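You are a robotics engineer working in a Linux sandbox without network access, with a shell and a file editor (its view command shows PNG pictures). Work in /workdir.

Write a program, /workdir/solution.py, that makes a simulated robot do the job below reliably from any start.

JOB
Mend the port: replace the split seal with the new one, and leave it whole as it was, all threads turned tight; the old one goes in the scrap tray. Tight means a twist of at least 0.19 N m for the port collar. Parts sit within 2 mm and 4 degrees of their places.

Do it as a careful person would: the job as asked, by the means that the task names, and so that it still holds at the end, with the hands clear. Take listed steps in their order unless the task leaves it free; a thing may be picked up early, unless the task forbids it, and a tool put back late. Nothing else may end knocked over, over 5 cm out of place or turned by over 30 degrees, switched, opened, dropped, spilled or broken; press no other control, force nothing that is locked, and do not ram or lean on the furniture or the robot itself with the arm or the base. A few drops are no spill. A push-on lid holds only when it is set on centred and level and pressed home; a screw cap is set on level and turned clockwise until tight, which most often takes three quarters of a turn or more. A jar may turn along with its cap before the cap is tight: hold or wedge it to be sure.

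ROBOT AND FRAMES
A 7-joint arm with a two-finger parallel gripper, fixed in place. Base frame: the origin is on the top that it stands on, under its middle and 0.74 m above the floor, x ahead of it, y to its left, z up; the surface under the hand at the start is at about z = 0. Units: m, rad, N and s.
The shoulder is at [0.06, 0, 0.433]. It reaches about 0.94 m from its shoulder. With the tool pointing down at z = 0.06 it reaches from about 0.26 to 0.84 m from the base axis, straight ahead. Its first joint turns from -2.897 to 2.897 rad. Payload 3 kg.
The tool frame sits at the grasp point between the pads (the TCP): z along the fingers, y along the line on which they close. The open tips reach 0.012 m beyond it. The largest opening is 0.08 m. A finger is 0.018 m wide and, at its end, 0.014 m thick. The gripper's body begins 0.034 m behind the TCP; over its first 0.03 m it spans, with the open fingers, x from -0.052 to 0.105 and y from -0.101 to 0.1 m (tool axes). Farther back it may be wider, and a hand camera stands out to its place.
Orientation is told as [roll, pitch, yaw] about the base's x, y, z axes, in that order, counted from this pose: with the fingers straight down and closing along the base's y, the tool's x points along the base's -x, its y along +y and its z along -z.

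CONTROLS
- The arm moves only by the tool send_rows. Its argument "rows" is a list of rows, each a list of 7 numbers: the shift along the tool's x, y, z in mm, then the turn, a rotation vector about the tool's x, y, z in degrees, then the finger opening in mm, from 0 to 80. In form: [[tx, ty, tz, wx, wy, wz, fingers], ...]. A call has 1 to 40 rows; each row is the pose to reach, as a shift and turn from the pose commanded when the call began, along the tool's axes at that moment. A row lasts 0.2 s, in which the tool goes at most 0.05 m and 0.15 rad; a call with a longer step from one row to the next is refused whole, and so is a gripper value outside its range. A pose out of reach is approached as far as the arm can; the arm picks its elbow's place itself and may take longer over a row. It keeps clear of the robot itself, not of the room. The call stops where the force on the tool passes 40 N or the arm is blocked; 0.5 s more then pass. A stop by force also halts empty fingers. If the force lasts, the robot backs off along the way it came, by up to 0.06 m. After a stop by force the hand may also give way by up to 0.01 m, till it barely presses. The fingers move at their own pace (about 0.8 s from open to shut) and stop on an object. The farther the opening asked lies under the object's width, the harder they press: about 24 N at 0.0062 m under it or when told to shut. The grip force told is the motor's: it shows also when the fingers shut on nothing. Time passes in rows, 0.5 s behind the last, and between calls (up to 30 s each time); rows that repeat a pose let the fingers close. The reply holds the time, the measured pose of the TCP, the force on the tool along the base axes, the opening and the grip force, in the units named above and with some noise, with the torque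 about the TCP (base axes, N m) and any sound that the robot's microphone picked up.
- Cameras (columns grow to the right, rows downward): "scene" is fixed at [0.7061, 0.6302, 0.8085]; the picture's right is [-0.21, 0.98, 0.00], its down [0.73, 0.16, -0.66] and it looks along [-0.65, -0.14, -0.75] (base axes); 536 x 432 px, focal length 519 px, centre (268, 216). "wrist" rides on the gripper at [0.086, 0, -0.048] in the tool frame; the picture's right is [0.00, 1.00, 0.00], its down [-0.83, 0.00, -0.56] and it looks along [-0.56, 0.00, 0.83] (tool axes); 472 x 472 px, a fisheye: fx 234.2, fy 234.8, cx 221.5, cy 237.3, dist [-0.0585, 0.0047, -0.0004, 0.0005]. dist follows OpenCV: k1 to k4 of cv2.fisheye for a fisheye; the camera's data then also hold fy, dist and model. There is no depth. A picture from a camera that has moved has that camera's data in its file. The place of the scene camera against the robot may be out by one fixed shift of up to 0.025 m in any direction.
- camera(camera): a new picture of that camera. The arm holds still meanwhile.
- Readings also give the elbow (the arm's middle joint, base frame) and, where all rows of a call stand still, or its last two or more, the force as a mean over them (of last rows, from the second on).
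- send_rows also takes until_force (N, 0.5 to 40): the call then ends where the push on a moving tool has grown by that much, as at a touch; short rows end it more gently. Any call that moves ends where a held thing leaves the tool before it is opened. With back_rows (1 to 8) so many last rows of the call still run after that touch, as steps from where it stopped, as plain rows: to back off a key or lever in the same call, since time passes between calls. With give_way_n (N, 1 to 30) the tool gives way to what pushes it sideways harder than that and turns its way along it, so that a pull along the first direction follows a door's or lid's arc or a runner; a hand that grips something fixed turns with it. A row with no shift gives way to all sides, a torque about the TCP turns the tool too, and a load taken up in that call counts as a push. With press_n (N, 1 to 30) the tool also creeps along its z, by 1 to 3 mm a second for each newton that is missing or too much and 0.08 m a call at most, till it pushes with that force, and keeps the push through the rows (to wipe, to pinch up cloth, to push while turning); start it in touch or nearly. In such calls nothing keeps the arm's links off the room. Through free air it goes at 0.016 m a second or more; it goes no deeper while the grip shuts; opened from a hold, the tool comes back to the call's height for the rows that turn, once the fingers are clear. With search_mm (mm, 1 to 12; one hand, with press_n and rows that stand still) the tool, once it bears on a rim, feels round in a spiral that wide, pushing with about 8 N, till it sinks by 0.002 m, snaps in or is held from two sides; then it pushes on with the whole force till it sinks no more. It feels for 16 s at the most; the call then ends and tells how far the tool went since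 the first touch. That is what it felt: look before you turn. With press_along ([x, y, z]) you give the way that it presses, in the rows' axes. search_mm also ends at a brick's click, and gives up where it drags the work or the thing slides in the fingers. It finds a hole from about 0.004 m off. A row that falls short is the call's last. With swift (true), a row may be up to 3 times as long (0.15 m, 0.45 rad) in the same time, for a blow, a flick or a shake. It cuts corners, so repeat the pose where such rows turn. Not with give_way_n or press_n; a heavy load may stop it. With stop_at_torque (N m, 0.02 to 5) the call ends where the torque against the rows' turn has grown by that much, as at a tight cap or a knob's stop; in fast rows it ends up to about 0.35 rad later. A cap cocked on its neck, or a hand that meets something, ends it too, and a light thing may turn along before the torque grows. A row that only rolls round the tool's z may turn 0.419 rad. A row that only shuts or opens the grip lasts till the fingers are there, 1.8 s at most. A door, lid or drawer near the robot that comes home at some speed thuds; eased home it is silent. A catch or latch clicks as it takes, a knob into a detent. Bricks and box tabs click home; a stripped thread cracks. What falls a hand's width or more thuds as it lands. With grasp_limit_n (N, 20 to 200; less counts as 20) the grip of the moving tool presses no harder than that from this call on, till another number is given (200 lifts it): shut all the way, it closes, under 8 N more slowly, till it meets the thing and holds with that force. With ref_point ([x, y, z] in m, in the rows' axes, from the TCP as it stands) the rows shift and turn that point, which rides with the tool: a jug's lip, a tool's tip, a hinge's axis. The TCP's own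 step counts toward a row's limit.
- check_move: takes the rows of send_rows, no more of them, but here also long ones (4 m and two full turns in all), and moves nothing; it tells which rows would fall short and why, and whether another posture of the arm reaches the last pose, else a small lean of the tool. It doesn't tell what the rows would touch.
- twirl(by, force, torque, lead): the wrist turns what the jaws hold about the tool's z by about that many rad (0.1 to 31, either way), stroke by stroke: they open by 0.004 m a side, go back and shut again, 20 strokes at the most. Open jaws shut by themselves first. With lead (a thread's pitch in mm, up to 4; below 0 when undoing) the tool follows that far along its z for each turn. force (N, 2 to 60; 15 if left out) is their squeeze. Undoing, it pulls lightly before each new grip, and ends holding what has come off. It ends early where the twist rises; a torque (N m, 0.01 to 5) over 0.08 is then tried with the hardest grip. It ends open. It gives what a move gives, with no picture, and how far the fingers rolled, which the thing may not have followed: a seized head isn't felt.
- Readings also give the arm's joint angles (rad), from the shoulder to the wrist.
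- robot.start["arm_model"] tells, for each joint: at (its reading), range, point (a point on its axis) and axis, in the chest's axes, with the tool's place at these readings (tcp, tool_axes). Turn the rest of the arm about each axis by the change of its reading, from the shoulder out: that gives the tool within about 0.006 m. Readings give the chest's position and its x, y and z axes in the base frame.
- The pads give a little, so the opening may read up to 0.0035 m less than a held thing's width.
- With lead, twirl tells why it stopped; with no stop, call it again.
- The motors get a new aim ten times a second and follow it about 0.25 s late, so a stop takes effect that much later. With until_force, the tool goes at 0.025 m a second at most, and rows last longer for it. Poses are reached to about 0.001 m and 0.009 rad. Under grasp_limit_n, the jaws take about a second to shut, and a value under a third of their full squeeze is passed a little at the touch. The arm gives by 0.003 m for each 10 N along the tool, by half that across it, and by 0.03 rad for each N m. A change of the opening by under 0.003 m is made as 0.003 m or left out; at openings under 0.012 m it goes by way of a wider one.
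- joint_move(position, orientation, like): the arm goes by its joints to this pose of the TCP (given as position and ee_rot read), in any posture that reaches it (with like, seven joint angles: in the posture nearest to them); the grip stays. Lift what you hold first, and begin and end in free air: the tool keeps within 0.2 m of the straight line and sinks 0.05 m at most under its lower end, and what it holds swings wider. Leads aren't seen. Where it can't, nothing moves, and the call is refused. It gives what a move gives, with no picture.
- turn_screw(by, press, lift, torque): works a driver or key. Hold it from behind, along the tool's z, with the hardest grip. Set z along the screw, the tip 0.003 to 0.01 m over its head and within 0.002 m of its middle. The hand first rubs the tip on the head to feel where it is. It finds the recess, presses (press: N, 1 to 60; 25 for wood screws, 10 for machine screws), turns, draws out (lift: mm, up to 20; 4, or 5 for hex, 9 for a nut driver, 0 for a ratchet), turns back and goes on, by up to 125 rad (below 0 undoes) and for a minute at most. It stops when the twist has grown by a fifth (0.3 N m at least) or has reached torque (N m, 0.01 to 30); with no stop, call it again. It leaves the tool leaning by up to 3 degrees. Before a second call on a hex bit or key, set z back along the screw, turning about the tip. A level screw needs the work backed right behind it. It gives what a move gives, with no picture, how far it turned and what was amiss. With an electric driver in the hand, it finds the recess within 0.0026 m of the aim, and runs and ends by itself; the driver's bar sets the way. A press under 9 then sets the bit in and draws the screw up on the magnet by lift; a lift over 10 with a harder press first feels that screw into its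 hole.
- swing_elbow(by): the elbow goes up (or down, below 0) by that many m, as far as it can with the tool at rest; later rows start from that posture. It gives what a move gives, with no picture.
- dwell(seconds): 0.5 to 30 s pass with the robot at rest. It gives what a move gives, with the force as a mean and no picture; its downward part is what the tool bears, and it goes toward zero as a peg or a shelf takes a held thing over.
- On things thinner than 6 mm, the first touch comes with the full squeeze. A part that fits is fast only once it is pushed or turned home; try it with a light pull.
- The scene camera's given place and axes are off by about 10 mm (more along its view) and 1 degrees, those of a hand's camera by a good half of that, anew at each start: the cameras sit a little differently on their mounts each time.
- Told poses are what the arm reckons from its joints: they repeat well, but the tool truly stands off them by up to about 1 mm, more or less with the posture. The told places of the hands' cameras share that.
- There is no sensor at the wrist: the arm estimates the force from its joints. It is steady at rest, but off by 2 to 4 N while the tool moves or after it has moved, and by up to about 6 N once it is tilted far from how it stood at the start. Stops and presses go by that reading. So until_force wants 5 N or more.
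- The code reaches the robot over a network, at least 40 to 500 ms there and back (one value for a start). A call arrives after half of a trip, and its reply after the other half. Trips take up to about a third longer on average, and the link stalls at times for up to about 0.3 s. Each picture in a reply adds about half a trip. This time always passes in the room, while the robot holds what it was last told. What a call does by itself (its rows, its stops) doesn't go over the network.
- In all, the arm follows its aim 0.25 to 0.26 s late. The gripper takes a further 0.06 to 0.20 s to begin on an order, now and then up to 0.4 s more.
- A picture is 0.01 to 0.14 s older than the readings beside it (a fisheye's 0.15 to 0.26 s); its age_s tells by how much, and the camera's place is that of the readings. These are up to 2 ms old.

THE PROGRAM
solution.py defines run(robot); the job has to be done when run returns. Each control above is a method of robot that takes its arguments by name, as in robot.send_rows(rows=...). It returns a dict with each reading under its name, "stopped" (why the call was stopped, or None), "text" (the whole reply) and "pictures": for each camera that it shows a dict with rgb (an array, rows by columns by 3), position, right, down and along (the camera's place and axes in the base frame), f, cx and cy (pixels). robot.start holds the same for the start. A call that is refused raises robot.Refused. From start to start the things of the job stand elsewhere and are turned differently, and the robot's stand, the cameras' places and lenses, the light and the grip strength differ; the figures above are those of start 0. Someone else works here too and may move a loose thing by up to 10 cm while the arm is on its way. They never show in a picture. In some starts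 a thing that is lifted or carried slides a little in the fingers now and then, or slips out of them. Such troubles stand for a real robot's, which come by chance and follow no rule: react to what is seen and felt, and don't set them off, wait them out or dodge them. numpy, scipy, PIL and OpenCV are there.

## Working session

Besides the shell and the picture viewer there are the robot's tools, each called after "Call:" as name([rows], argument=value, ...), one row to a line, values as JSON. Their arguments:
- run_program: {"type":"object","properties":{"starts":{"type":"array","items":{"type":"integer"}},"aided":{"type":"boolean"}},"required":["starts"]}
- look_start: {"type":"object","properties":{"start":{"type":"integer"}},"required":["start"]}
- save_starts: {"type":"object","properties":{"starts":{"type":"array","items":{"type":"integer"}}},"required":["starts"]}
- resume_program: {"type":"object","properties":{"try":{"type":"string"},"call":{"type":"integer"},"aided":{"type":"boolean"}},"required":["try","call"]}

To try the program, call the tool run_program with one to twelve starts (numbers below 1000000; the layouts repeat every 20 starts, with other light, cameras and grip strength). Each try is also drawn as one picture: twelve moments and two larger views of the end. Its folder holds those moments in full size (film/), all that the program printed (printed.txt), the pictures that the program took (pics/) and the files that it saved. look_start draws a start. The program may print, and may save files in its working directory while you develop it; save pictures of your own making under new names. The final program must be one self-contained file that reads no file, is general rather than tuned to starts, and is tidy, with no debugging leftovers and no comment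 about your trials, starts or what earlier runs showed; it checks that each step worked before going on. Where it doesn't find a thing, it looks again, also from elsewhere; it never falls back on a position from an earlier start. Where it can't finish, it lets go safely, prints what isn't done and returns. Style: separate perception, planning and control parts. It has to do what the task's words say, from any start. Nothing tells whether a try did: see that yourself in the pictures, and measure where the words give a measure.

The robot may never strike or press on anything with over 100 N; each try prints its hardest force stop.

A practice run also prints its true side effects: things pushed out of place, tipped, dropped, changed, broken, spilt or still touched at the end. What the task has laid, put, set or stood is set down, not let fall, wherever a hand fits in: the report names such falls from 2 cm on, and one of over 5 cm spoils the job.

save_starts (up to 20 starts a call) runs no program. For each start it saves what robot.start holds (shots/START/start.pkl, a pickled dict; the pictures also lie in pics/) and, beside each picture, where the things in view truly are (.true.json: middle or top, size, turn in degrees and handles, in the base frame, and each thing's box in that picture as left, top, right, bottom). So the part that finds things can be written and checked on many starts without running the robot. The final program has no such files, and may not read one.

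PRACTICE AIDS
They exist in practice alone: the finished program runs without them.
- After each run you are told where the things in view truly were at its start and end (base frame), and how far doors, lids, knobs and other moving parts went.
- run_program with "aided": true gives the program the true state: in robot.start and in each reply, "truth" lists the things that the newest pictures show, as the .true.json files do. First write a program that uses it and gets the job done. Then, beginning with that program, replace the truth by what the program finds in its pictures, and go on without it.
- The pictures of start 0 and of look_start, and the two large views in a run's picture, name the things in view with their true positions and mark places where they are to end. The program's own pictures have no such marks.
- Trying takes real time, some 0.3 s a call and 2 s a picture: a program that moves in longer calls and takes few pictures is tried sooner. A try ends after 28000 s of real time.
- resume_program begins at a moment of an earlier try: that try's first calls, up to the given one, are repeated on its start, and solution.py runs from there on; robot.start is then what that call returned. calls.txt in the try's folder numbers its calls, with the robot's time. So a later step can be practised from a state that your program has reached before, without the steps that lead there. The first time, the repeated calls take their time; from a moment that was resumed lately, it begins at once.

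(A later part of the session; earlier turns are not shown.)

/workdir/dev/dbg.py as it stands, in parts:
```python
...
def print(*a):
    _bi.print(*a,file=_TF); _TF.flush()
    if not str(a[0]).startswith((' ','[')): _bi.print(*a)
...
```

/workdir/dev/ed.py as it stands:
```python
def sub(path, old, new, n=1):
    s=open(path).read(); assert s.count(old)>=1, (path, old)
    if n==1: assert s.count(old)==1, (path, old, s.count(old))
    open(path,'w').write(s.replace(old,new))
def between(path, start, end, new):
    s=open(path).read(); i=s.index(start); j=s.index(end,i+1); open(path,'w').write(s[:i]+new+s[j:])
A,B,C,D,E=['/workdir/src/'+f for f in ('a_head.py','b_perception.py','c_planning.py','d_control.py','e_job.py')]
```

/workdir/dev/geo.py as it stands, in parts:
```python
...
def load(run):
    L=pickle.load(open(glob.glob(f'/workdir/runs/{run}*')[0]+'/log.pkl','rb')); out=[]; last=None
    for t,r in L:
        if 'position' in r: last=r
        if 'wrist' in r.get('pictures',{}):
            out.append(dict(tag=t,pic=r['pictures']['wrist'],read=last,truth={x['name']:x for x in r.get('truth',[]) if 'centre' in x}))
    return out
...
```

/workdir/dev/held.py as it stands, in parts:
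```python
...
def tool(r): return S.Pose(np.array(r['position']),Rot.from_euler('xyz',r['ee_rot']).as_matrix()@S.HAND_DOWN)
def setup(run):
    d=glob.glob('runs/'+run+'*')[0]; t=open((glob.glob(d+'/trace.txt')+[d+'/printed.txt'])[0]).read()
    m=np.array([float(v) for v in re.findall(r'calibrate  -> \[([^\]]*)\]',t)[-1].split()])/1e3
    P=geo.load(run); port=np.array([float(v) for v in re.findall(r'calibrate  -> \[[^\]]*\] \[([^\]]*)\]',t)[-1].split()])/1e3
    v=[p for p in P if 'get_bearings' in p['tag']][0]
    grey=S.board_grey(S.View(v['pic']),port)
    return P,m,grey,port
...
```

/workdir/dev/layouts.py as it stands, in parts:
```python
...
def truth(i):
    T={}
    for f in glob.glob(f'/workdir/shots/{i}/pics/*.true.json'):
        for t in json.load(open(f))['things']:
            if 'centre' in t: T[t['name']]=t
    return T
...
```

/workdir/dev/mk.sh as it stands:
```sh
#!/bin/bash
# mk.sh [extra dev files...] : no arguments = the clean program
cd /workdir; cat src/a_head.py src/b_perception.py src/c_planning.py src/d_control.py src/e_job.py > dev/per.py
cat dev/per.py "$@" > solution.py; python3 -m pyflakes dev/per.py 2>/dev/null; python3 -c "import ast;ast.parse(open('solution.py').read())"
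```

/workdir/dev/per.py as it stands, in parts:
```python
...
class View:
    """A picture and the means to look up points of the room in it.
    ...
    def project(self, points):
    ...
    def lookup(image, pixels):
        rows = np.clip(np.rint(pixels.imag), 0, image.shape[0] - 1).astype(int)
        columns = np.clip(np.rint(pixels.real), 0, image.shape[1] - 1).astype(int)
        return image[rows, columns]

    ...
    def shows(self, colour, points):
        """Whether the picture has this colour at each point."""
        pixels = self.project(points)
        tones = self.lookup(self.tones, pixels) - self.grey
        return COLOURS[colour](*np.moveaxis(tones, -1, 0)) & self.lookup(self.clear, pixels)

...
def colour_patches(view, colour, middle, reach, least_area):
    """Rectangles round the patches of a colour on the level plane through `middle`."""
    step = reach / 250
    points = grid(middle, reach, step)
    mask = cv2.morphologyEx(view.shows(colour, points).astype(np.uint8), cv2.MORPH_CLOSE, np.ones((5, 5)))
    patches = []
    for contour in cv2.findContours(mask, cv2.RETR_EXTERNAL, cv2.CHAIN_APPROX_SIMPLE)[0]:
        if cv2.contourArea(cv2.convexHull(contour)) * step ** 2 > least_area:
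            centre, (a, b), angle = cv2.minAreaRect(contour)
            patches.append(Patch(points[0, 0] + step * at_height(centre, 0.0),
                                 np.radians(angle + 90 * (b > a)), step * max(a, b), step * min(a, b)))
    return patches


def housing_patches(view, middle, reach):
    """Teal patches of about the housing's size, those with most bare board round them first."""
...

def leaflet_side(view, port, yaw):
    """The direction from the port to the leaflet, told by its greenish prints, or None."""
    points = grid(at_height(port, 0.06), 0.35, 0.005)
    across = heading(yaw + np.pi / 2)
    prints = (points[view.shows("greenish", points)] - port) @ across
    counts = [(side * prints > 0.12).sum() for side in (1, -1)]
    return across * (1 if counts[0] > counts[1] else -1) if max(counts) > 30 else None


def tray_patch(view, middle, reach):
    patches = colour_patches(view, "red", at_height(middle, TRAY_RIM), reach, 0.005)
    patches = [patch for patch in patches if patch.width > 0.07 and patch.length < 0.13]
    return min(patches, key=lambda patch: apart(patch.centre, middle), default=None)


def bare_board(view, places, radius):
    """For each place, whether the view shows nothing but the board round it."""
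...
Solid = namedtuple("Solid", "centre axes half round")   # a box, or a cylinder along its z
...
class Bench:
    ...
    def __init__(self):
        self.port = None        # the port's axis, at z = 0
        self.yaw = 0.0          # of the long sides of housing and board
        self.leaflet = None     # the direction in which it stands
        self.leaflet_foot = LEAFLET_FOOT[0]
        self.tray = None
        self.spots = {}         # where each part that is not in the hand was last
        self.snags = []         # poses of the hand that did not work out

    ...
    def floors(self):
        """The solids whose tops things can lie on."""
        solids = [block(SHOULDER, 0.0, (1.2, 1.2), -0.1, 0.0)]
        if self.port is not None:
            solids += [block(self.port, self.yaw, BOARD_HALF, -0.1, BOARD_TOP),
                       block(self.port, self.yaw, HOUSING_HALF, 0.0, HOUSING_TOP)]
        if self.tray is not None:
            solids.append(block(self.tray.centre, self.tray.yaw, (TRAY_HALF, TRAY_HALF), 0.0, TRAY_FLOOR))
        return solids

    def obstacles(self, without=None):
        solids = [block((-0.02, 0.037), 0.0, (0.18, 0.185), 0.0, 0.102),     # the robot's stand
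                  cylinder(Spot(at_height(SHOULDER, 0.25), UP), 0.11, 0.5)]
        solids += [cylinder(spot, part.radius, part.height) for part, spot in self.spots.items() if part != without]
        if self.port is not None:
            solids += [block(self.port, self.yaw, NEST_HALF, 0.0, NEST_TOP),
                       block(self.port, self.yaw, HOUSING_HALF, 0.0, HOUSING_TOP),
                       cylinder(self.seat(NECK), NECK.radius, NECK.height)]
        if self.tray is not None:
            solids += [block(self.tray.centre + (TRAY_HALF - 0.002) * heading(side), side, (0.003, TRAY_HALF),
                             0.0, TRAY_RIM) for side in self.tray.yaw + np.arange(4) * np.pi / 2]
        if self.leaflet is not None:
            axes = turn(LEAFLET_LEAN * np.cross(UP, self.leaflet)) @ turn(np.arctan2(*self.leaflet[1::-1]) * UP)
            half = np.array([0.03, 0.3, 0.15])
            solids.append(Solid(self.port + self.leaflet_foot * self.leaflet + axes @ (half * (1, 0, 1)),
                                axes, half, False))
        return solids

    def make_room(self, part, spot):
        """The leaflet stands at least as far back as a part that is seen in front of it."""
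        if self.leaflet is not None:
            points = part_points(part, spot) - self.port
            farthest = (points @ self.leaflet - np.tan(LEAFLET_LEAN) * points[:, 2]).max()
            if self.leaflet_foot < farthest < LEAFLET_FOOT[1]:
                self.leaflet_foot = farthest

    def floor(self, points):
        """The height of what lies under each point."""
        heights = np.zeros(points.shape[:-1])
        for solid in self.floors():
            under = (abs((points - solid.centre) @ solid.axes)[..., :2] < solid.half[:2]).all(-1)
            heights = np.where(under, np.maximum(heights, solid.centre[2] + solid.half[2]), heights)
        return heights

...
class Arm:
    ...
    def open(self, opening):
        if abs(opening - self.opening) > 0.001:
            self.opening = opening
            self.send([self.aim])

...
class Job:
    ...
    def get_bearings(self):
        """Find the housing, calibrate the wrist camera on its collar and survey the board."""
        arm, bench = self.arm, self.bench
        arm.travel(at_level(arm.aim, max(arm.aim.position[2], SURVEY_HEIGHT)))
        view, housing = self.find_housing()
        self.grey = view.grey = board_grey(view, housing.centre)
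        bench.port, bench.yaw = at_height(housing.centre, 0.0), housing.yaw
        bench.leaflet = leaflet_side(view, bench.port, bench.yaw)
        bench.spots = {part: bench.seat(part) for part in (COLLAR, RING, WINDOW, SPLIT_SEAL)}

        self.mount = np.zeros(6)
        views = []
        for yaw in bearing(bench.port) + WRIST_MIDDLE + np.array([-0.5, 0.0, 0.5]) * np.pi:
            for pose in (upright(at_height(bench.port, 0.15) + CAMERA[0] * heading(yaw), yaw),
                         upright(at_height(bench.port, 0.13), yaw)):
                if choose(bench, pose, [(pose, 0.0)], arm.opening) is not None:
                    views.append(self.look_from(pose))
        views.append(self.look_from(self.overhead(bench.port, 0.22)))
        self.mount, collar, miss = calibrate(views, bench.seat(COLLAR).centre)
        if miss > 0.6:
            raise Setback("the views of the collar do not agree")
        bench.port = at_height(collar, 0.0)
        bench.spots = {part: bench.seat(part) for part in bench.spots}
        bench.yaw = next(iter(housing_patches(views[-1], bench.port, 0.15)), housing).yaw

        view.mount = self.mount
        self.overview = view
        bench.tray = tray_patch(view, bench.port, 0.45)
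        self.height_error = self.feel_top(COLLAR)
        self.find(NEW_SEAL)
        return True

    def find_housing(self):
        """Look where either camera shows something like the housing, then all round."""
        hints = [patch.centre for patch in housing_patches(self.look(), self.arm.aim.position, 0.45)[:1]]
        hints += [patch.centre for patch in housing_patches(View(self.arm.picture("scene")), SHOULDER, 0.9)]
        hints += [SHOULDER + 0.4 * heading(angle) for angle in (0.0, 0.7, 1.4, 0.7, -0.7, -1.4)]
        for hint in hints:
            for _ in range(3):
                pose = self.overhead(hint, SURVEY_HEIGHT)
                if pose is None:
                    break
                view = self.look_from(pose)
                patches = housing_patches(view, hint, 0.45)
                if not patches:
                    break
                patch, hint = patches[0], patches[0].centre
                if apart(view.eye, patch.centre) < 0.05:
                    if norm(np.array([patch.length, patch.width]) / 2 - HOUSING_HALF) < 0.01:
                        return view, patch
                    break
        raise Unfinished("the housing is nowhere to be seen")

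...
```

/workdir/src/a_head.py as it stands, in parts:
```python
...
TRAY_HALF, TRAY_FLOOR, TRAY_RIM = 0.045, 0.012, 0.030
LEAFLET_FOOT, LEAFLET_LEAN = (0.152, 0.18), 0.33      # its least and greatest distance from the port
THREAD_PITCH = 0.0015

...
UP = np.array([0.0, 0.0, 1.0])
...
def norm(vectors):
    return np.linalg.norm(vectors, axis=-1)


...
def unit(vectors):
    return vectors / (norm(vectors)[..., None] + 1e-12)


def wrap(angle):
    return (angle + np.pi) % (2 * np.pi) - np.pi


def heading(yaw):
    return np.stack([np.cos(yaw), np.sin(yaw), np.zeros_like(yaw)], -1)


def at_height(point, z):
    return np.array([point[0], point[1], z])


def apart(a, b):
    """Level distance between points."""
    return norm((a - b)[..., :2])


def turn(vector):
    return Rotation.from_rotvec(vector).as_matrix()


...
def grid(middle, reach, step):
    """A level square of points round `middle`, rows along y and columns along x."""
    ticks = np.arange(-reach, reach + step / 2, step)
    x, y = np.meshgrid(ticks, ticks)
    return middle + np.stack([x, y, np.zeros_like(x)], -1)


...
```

View /workdir/dev/v.png

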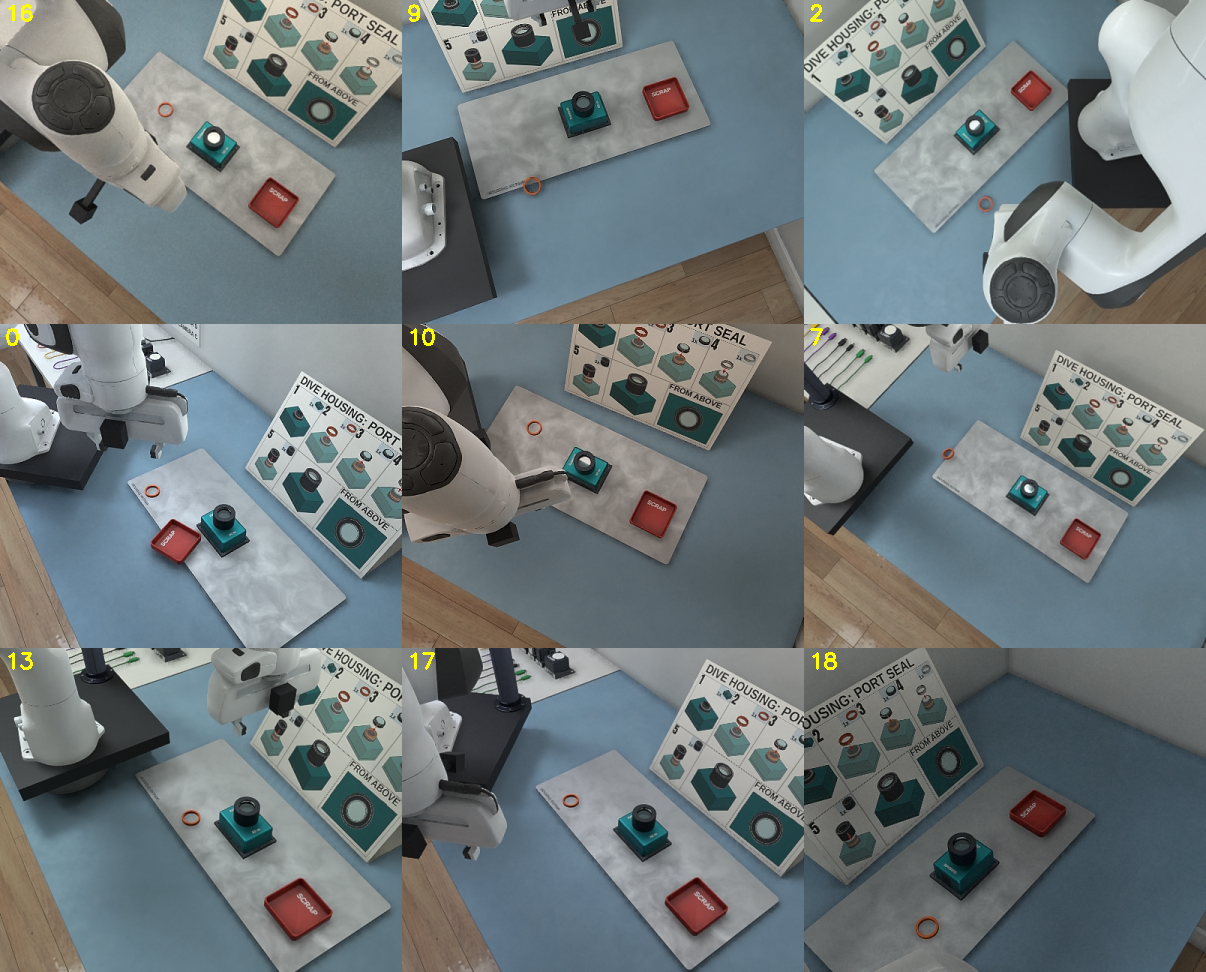

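```bash
cd /workdir && PYTHONPATH=dev python3 - <<'E'
from ed import *
between(C,'    def make_room(','    def floor(self','')
sub(C,'''        self.leaflet = None     # the direction in which it stands
        self.leaflet_foot = LEAFLET_FOOT[0]
''','''        self.leaflet = None     # from the port to its lower edge
''')
between(C,'''            axes = turn(LEAFLET_LEAN''','''        return solids

    def floor(''','''            axes = turn(np.arctan2(*self.leaflet[1::-1]) * UP) @ turn((0.0, LEAFLET_LEAN, 0.0))
            half = np.array([0.03, 0.3, 0.15])
            solids.append(Solid(self.port + self.leaflet + axes @ (half * (1, 0, 1)), axes, half, False))
''')
sub(A,'''LEAFLET_FOOT, LEAFLET_LEAN = (0.152, 0.18), 0.33      # its least and greatest distance from the port
''','''LEAFLET_LEAN = 0.34
''')
sub(B,'''def tray_patch(''','''def leaflet_foot(view, port, side):
    """The way from the port to the first clear edge beyond the board on the leaflet's side."""
    distances = np.arange(0.143, 0.19, 0.001)
    strip = port + distances[:, None, None] * side + np.linspace(-0.1, 0.1, 40)[:, None] * np.cross(UP, side)
    profile = np.median(view.lookup(view.tones, view.project(strip)), 1)
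    change = norm((profile[5:] - profile[:-5])[:, 1:])
    return distances[np.argmax(change > 0.5 * change.max()) + 2] * side


def tray_patch(''')
E
dev/mk.sh; python3 - <<'E'
import sys; sys.path.insert(0,'dev')
import numpy as np, per as S, held, glob
for d in sorted(glob.glob('runs/029_*')+glob.glob('runs/031_*')):
    P,m,grey,port=held.setup(d[5:]+'/'[:0]) if len(glob.glob(d+'*'))==1 else (None,)*4
    if P is None: continue
    G=[p for p in P if p['tag']=='get_bearings']; p=G[-1]
    T={}
    for q in P[::-1]: T.update(q['truth'])
    yaw=np.radians(T['teal dive housing']['yaw']); side=S.heading(yaw+np.pi/2); port[2]=0
    out=[]
    for p in (G[-1],[g for g in G if g['pic']['position'][2]>.3][-1]):
        v=S.View(p['pic'],m,grey,held.tool(p['read']),p['read']['finger_gap'])
        out.append(S.leaflet_foot(v,port,side)@side*1e3)
    L=T.get('housing port leaflet')
    print(d[5:],np.array(out),L and '%.0f'%(((np.array(L['centre'])-port)@side-.0965)*1e3),end=' | ')
E
```

```text
029_start10 [182. 182.] 185 | 029_start12 [159. 159.] 158 | 029_start13 [168. 167.] 171 | 029_start14 [152. 148.] 152 | 029_start15 [170. 172.] 169 | 029_start16 [185. 184.] 188 | 029_start17 [165. 164.] 168 | 029_start18 [160. 159.] 162 | 029_start19 [173. 173.] 175 | 029_start2 [168. 169.] 170 | 029_start4 [164. 163.] 164 | 029_start9 [175. 172.] 156 | 031_start20 [186. 185.] 189 | 031_start21 [182. 182.] 187 | 031_start22 [167. 169.] 168 | 031_start23 [172. 173.] 176 | 031_start25 [185. 184.] 167 | 031_start26 [178. 176.] 180 | 031_start27 [155. 153.] 155 | 031_start28 [168. 167.] 170 | 031_start29 [175. 171.] 157 | 031_start31 [157. 157.] 157 | 
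```

```bash
cd /workdir && python3 - <<'E'
import sys; sys.path.insert(0,'dev')
import numpy as np, per as S, held, glob, geo, cv2
ims=[]
for run in ('031_start25','031_start29','031_start20'):
    P,m,grey,port=held.setup(run); G=[p for p in P if p['tag']=='get_bearings']; p=G[-1]
    T={}
    for q in P[::-1]: T.update(q['truth'])
    print(T['housing port leaflet'],port)
    yaw=np.radians(T['teal dive housing']['yaw']); side=S.heading(yaw+np.pi/2); port[2]=0
    v=S.View(p['pic'],m,grey,held.tool(p['read']),p['read']['finger_gap'])
    strip=port+np.arange(.21,.11,-.0005)[:,None,None]*side+np.arange(-.12,.12,.0005)[:,None]*S.heading(yaw)
    im=v.lookup(p['pic']['rgb'],v.project(strip))[:,:,::-1].copy()
    for d in (.15,.17,.19): im[int((.21-d)/.0005),:10]=(0,0,255)
    ims.append(im)
cv2.imwrite('dev/v.png',np.vstack(ims))
E
```

```text
{'name': 'housing port leaflet', 'centre': [0.391, 0.553, 0.133], 'size': [0.42, 0.193, 0.265], 'yaw': 0.0, 'tilt': 0, 'foot_top_z': [0.0, 0.265]} [0.5 0.3 0.1]
{'name': 'housing port leaflet', 'centre': [0.393, -0.366, 0.133], 'size': [0.42, 0.193, 0.265], 'yaw': -91.0, 'tilt': 0, 'foot_top_z': [0.0, 0.265]} [ 0.1 -0.4  0.1]
{'name': 'housing port leaflet', 'centre': [0.002, 0.816, 0.133], 'size': [0.42, 0.193, 0.265], 'yaw': 46.0, 'tilt': 0, 'foot_top_z': [0.0, 0.265]} [0.2 0.6 0.1]
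```

View /workdir/dev/v.png

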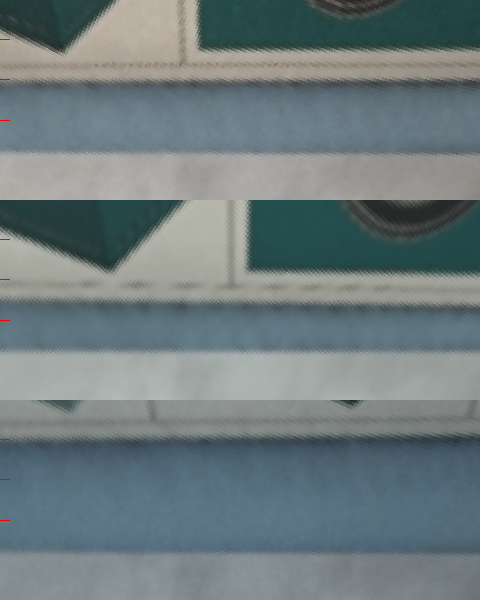

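```bash
cd /workdir && PYTHONPATH=dev python3 - <<'E'
from ed import *
between(B,'def leaflet_foot(','def tray_patch(','''def leaflet_foot(view, port, side):
    """The way from the port to where the table's colour ends on the leaflet's side."""
    distances = np.arange(0.143, 0.2, 0.001)
    strip = port + distances[:, None, None] * side + np.linspace(-0.1, 0.1, 40)[:, None] * np.cross(UP, side)
    profile = np.median(view.lookup(view.tones, view.project(strip)), 1)[:, 1:]
    return (distances[np.argmax(norm(profile - profile[0]) > 0.15)] - 0.002) * side


''')
sub(B,'''def leaflet_side(view, port, yaw):
    """The direction from the port to the leaflet, told by its greenish prints, or None."""
    points = grid(at_height(port, 0.06), 0.35, 0.005)
    across = heading(yaw + np.pi / 2)
    prints = (points[view.shows("greenish", points)] - port) @ across
    counts = [(side * prints > 0.12).sum() for side in (1, -1)]
    return across * (1 if counts[0] > counts[1] else -1) if max(counts) > 30 else None


def leaflet_foot(view, port, side):
    """The way from the port to where the table's colour ends on the leaflet's side."""
    distances = np.arange(0.143, 0.2, 0.001)
    strip = port + distances[:, None, None] * side + np.linspace(-0.1, 0.1, 40)[:, None] * np.cross(UP, side)
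    profile = np.median(view.lookup(view.tones, view.project(strip)), 1)[:, 1:]
    return (distances[np.argmax(norm(profile - profile[0]) > 0.15)] - 0.002) * side
''','''def leaflet_foot(view, port, yaw):
    """The way from the port to the leaflet's lower edge, or None.

    Its greenish prints tell its side; it begins where the table's colour ends.
    """
    points = grid(at_height(port, 0.06), 0.35, 0.005)
    prints = points[view.shows("greenish", points)] - port
    side = max(heading(yaw + np.array([0.5, -0.5]) * np.pi), key=lambda side: (prints @ side > 0.12).sum())
    if (prints @ side > 0.12).sum() < 30:
        return None
    distances = np.arange(0.143, 0.2, 0.001)
    strip = port + distances[:, None, None] * side + np.linspace(-0.1, 0.1, 40)[:, None] * heading(yaw)
    profile = np.median(view.lookup(view.tones, view.project(strip)), 1)[:, 1:]
    return (distances[np.argmax(norm(profile - profile[0]) > 0.15)] - 0.002) * side
''')
sub(E,'''        bench.leaflet = leaflet_side(view, bench.port, bench.yaw)
''','''        bench.leaflet = leaflet_foot(view, bench.port, bench.yaw)
''')
sub(E,'''        view.mount = self.mount
        self.overview = view
''','''        view.mount = self.mount
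        self.overview = view
        bench.leaflet = leaflet_foot(view, bench.port, bench.yaw)
''')
sub(E,'SHOULDER + 0.4 * heading(angle)','SHOULDER + 0.3 * heading(angle)')
E
dev/mk.sh; python3 - <<'E'
import sys; sys.path.insert(0,'dev')
import numpy as np, per as S, held, glob
for d in sorted(glob.glob('runs/029_*')+glob.glob('runs/031_*')):
    P,m,grey,port=held.setup(d[5:]+'/'[:0]) if len(glob.glob(d+'*'))==1 else (None,)*4
    if P is None: continue
    G=[p for p in P if p['tag']=='get_bearings']; p=[g for g in G if g['pic']['position'][2]>.3][-1]
    T={}
    for q in P[::-1]: T.update(q['truth'])
    port[2]=0; out=[]
    v=S.View(p['pic'],np.zeros(6),grey,held.tool(p['read']),p['read']['finger_gap']); h=S.housing_patches(v,port,.45)[0]
    out.append(S.norm(S.leaflet_foot(v,S.at_height(h.centre,0),h.yaw))*1e3)
    v.mount=m; w=S.View(G[-1]['pic'],m,grey,held.tool(G[-1]['read']),G[-1]['read']['finger_gap']); yaw=S.housing_patches(w,port,.15)[0].yaw
    f=S.leaflet_foot(v,port,yaw); out.append(S.norm(f)*1e3)
    L=T.get('housing port leaflet')
    print(d[-2:],np.array(out),L and '%.0f'%(((np.array(L['centre'])-port)@S.unit(f)-.0965)*1e3),'dy%.1f'%np.degrees(S.wrap(2*(yaw-np.radians(L['yaw'])))/2),end=' | ')
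E
```

```text
10 [180. 184.] 185 dy-3.0 | 12 [157. 197.] -41 dy-88.0 | 13 [173. 170.] 171 dy2.0 | 14 [153. 150.] 152 dy0.0 | 15 [173. 174.] 169 dy-4.0 | 16 [188. 188.] 188 dy0.0 | 17 [167. 167.] 168 dy-1.6 | 18 [166. 162.] 162 dy-3.0 | 19 [174. 175.] 175 dy4.0 | t2 [169. 172.] 170 dy-2.3 | t4 [163. 166.] 164 dy1.0 | t9 [162. 158.] 156 dy1.0 | 20 [187. 189.] 190 dy-1.4 | Traceback (most recent call last):
  File "<stdin>", line 12, in <module>
IndexError: list index out of range
```

```bash
cd /workdir && PYTHONPATH=dev python3 - <<'E'
from ed import *
sub('dev/held.py',"v=[p for p in P if 'get_bearings' in p['tag']][0]","v=[p for p in P if p['tag']=='get_bearings' and p['pic']['position'][2]>.3][-1]")
E
python3 - <<'E'
import sys; sys.path.insert(0,'dev')
import numpy as np, per as S, held, glob
for d in sorted(glob.glob('runs/029_*')+glob.glob('runs/031_*')):
    P,m,grey,port=held.setup(d[5:]+'/'[:0]) if len(glob.glob(d+'*'))==1 else (None,)*4
    if P is None: continue
    G=[p for p in P if p['tag']=='get_bearings']; p=[g for g in G if g['pic']['position'][2]>.3][-1]
    T={}
    for q in P[::-1]: T.update(q['truth'])
    port[2]=0; out=[]; ty=np.radians(T['housing repair board']['yaw'])
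    v=S.View(p['pic'],np.zeros(6),grey,held.tool(p['read']),p['read']['finger_gap']); h=S.housing_patches(v,port,.45)[0]
    v.mount=m; w=S.View(G[-1]['pic'],m,grey,held.tool(G[-1]['read']),G[-1]['read']['finger_gap']); h2=S.housing_patches(w,port,.15); h3=S.housing_patches(v,port,.15)
    f=lambda h:'%.1f(%.0fx%.0f)'%(np.degrees(S.wrap(2*(h.yaw-ty))/2),h.length*1e3,h.width*1e3)
    print(d[-2:],f(h),[f(x) for x in h2],f(h3[0]),'%.0f'%(S.norm(S.leaflet_foot(v,port,h3[0].yaw))*1e3-((np.array(T['housing port leaflet']['centre'])-port)@S.heading(ty+np.pi/2)-.0965)*1e3))
E
```

```text
10 0.0(87x62) ['0.0(90x65)'] 0.0(91x67) -1
12 0.0(86x63) ['-90.0(65x48)'] 0.0(90x65) 4
13 0.0(88x65) ['0.0(88x65)'] 0.0(89x65) -1
14 0.0(88x65) ['0.0(89x65)'] 0.0(90x65) -2
15 0.0(88x63) ['0.0(89x65)'] 0.0(91x65) 5
16 0.0(88x63) ['0.0(88x64)'] 0.0(90x64) -0
17 0.0(88x64) ['0.4(88x65)'] 0.0(89x66) -1
18 0.0(92x66) ['0.0(89x65)'] 0.0(90x66) -0
19 0.0(90x65) ['0.0(89x65)'] 0.0(91x65) -0
t2 0.0(88x62) ['-0.3(90x65)'] -0.6(91x66) 2
t4 1.3(89x64) ['0.0(89x65)'] 0.0(91x65) 2
t9 0.0(92x68) ['0.0(88x64)'] -0.8(90x66) 2
20 0.0(89x64) ['-0.4(89x65)'] 0.0(90x66) -0
21 0.0(85x61) [] -0.5(90x65) -2
22 0.0(89x62) ['0.0(89x65)'] 0.0(91x66) 4
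23 0.0(88x65) ['0.0(89x65)'] 0.0(90x66) -1
25 0.0(88x63) ['0.0(89x65)'] 0.0(89x65) 2
26 0.0(92x67) ['0.0(89x65)'] 0.0(91x66) -1
27 0.0(92x67) ['-0.4(89x64)'] 0.0(89x65) -0
28 0.0(85x59) ['0.0(88x65)'] 0.0(90x64) 0
29 0.0(90x65) ['0.0(88x64)'] 0.0(90x64) -1
31 0.0(89x65) ['0.0(90x64)'] 0.0(91x67) 0
```

```bash
cd /workdir && python3 - <<'E'
import sys; sys.path.insert(0,'dev')
import numpy as np, per as S, held, glob, cv2, geo
ims=[]
for run in ('029_start12','031_start21'):
    P,m,grey,port=held.setup(run); G=[p for p in P if p['tag']=='get_bearings']
    for p in ([g for g in G if g['pic']['position'][2]>.3][-1],G[-1]):
        v=S.View(p['pic'],m,grey,held.tool(p['read']),p['read']['finger_gap']); pts=S.grid(S.at_height(port,.058),.08,.0005)
        im=v.lookup(p['pic']['rgb'],v.project(pts))[:,:,::-1].copy(); mk=v.shows('teal',pts)
        print(p['pic']['position']-port,grey,v.lookup(v.tones,v.project(S.at_height(port,.058)+np.array([[.037,0,0],[-.037,0,0]])))-grey)
        ims.append(np.vstack([im,np.dstack([mk*np.uint8(255)]*3)]))
cv2.imwrite('dev/v.png',cv2.resize(np.hstack(ims),None,fx=.75,fy=.75))
E
```

```text
[-0.   0.   0.3] [ 5.1  0.  -0. ] [[-0.5 -0.6  0. ]
 [-0.4 -0.6  0. ]]
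[ 0.  -0.   0.2] [ 5.1  0.  -0. ] [[-0.6 -0.6  0. ]
 [-0.5 -0.6  0. ]]
[-0.  -0.   0.3] [ 5.2 -0.   0. ] [[-0.4 -0.5  0. ]
 [-0.2 -0.4  0. ]]
[-0.  -0.   0.2] [ 5.2 -0.   0. ] [[-0.5 -0.6  0. ]
 [-0.4 -0.5  0. ]]
```

View /workdir/dev/v.png

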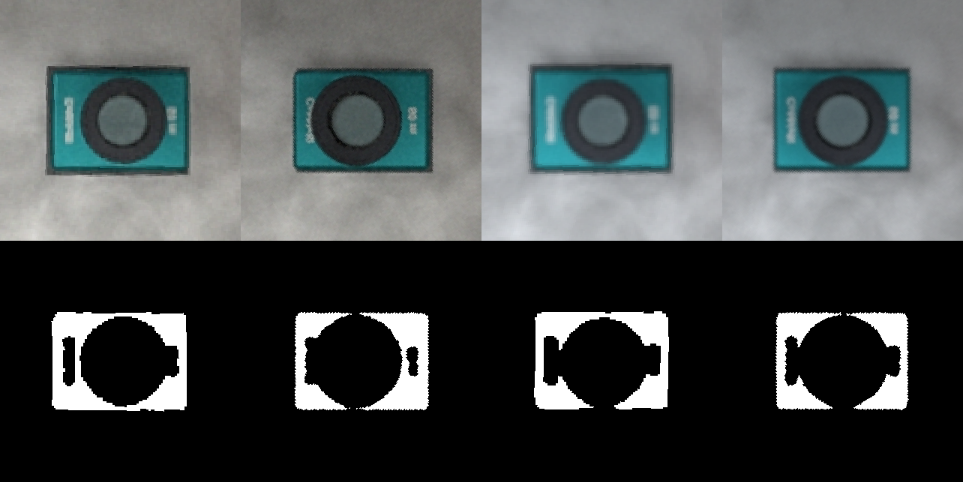

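```bash
cd /workdir && PYTHONPATH=dev python3 - <<'E'
from ed import *
sub(B,'''    """Rectangles round the patches of a colour on the level plane through `middle`."""
    step = reach / 250
    points = grid(middle, reach, step)
    mask = cv2.morphologyEx(view.shows(colour, points).astype(np.uint8), cv2.MORPH_CLOSE, np.ones((5, 5)))
''','''    """Rectangles round the patches of a colour on the level plane through `middle`, with gaps bridged."""
    step = reach / 250
    points = grid(middle, reach, step)
    mask = cv2.medianBlur(view.shows(colour, points).astype(np.uint8), 3)
    mask = cv2.morphologyEx(mask, cv2.MORPH_CLOSE, np.ones((2 * int(0.018 / step) + 1,) * 2))
''')
sub(B,'> 0.15)] - 0.002) * side','> 0.15)] - 0.004) * side')
sub(E,'''        bench.yaw = next(iter(housing_patches(views[-1], bench.port, 0.15)), housing).yaw
''','')
E
dev/mk.sh; python3 - <<'E'
import sys; sys.path.insert(0,'dev')
import numpy as np, per as S, held, glob, pickle, layouts
for d in sorted(glob.glob('runs/029_*')+glob.glob('runs/031_*')):
    P,m,grey,port=held.setup(d[5:]+'/'[:0]) if len(glob.glob(d+'*'))==1 else (None,)*4
    G=[p for p in P if p['tag']=='get_bearings']; p=[g for g in G if g['pic']['position'][2]>.3][-1]
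    T={}
    for q in P[::-1]: T.update(q['truth'])
    port[2]=0; out=[]; ty=np.radians(T['housing repair board']['yaw'])
    v=S.View(p['pic'],np.zeros(6),S.NEUTRAL,held.tool(p['read']),p['read']['finger_gap']); h=S.housing_patches(v,port,.45)[0]
    w=S.View(G[-1]['pic'],m,grey,held.tool(G[-1]['read']),G[-1]['read']['finger_gap']); h2=S.housing_patches(w,port,.15)
    f=lambda h:'%.1f(%.0fx%.0f)'%(np.degrees(S.wrap(2*(h.yaw-ty))/2),h.length*1e3,h.width*1e3)
    e=[]
    for q in [p]+[q for q in P if q['tag'].endswith('find_tray')]:
        t=q['truth'].get('scrap tray'); 
        if t:
            tp=S.tray_patch(S.View(q['pic'],m,grey,held.tool(q['read']),q['read']['finger_gap']),np.array(t['centre']),.45 if q is p else .22)
            e.append(tp and round(S.apart(tp.centre,np.array(t['centre']))*1e3))
    print(d[-2:],f(h),[f(x) for x in h2],e[:4],end=' | ')
print()
for i in range(20):
    s=pickle.load(open(f'shots/{i}/start.pkl','rb')); T=layouts.truth(i); c=np.array(T['port collar']['centre'])
    a=S.housing_patches(S.View(s['pictures']['scene']),S.SHOULDER,.9); tool=held.tool(s)
    b=S.housing_patches(S.View(s['pictures']['wrist'],tool=tool,opening=.08),tool.position,.45)
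    print(i,[round(S.apart(x.centre,c)*1e3) for x in a],[round(S.apart(x.centre,c)*1e3) for x in b],end=' | ')
E
```

```text
10 0.0(85x62) ['0.0(89x64)'] [4, 0, 0, 0] | 12 0.0(86x63) ['0.0(89x65)'] [4, 1, 1, 0] | 13 0.0(88x65) ['0.0(88x64)'] [3, 1, 1, 0] | 14 0.0(88x65) ['0.0(89x65)'] [5, 1, 1, 1] | 15 0.0(88x63) ['0.0(89x65)'] [3, 1, 1, 1] | 16 0.0(88x63) ['0.0(88x64)'] [5, 1, 1] | 17 0.0(87x64) ['0.0(88x64)'] [4, 1, 1, 1] | 18 0.0(92x66) ['0.0(88x64)'] [3, 0, 0, 0] | 19 0.0(90x65) ['0.0(89x65)'] [3, 1, 1, 2] | t2 0.0(88x62) ['0.0(90x65)'] [None, 0, 1, 1] | t4 0.0(86x65) ['0.0(89x65)'] [5, 1, 1, 1] | t9 0.0(92x67) ['0.0(88x64)'] [5, 1, 1, 0] | 20 0.0(88x64) ['0.0(89x64)'] [1, 1, 1, 1] | 21 0.0(85x61) ['0.0(87x65)'] [4, 1, 1, 1] | 22 0.0(88x62) ['0.0(89x65)'] [None, None, None, None] | 23 0.0(88x65) ['0.0(89x65)'] [5, 1, 2, 2] | 25 0.0(88x63) ['0.0(88x64)'] [6, 1, 1] | 26 0.0(92x67) ['0.0(89x65)'] [5, 0, 0, 0] | 27 0.0(92x67) ['0.0(88x64)'] [5, 1, 1] | 28 0.0(85x59) ['0.0(88x64)'] [6, 1, 1, 1] | 29 0.0(90x65) ['0.0(88x64)'] [4, 1, 1, 1] | 31 0.0(88x64) ['0.0(89x64)'] [7] | 
0 [9] [5] | 1 [16] [15] | 2 [24] [43] | 3 [17] [9] | 4 [21] [5] | 5 [5] [10] | 6 [1] [25] | 7 [10] [35] | 8 [24] [15] | 9 [19] [8] | 10 [14] [14] | 11 [16] [6] | 12 [34] [9] | 13 [22] [4] | 14 [35] [29] | 15 [12] [28] | 16 [6] [29] | 17 [24] [] | 18 [36] [23] | 19 [25] [22] | 
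```

```bash
cd /workdir && python3 - <<'E'
import sys; sys.path.insert(0,'dev')
import numpy as np, per as S, held, cv2
P,m,grey,port=held.setup('031_start22')
G=[p for p in P if p['tag']=='get_bearings']; p=[g for g in G if g['pic']['position'][2]>.3][-1]
Q=[p]+[q for q in P if q['tag'].endswith('find_tray')]
print(len(Q),[(q['truth'].get('scrap tray') or {}).get('centre') for q in Q[:5]],[np.round(q['pic']['position']*1e3) for q in Q])
cv2.imwrite('dev/v.png',cv2.resize(np.hstack([q['pic']['rgb'][:,:,::-1] for q in Q[:4]]),None,fx=.7,fy=.7,interpolation=cv2.INTER_AREA))
for q in Q[:4]:
    v=S.View(q['pic'],m,grey,held.tool(q['read']),q['read']['finger_gap']); t=q['truth'].get('scrap tray')
    if t: print(S.colour_patches(v,'red',S.at_height(t['centre'],S.TRAY_RIM),.22,.001))
E
```

```text
23 [[0.244, -0.131, 0.019], [0.244, -0.131, 0.019], [0.244, -0.131, 0.019], [0.244, -0.131, 0.019], [0.244, -0.131, 0.019]] [array([383.,  14., 348.]), array([404.,  -9., 168.]), array([403.,  -9., 248.]), array([403.,  -8., 348.]), array([389.,  90., 218.]), array([ 418., -107.,  217.]), array([503., -22., 218.]), array([305.,   6., 217.]), array([588.,  62., 217.]), array([ 333., -192.,  218.]), array([ 246., -133.,  167.]), array([ 245., -131.,  168.]), array([ 246., -131.,  168.]), array([ 245., -132.,  168.]), array([ 245., -132.,  168.]), array([ 245., -132.,  168.]), array([ 245., -132.,  168.]), array([ 245., -132.,  168.]), array([ 245., -132.,  167.]), array([ 245., -132.,  168.]), array([ 245., -132.,  168.]), array([ 245., -132.,  168.]), array([ 245., -132.,  168.])]
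[Patch(centre=array([ 0.3, -0.1,  0. ]), yaw=np.float64(2.356194490192345), length=0.0889823193359375, width=0.07467047607421876)]
[]
[]
[Patch(centre=array([ 0.3, -0.1,  0. ]), yaw=np.float64(1.963136514247219), length=0.07926662841796875, width=0.023384636077880862)]
```

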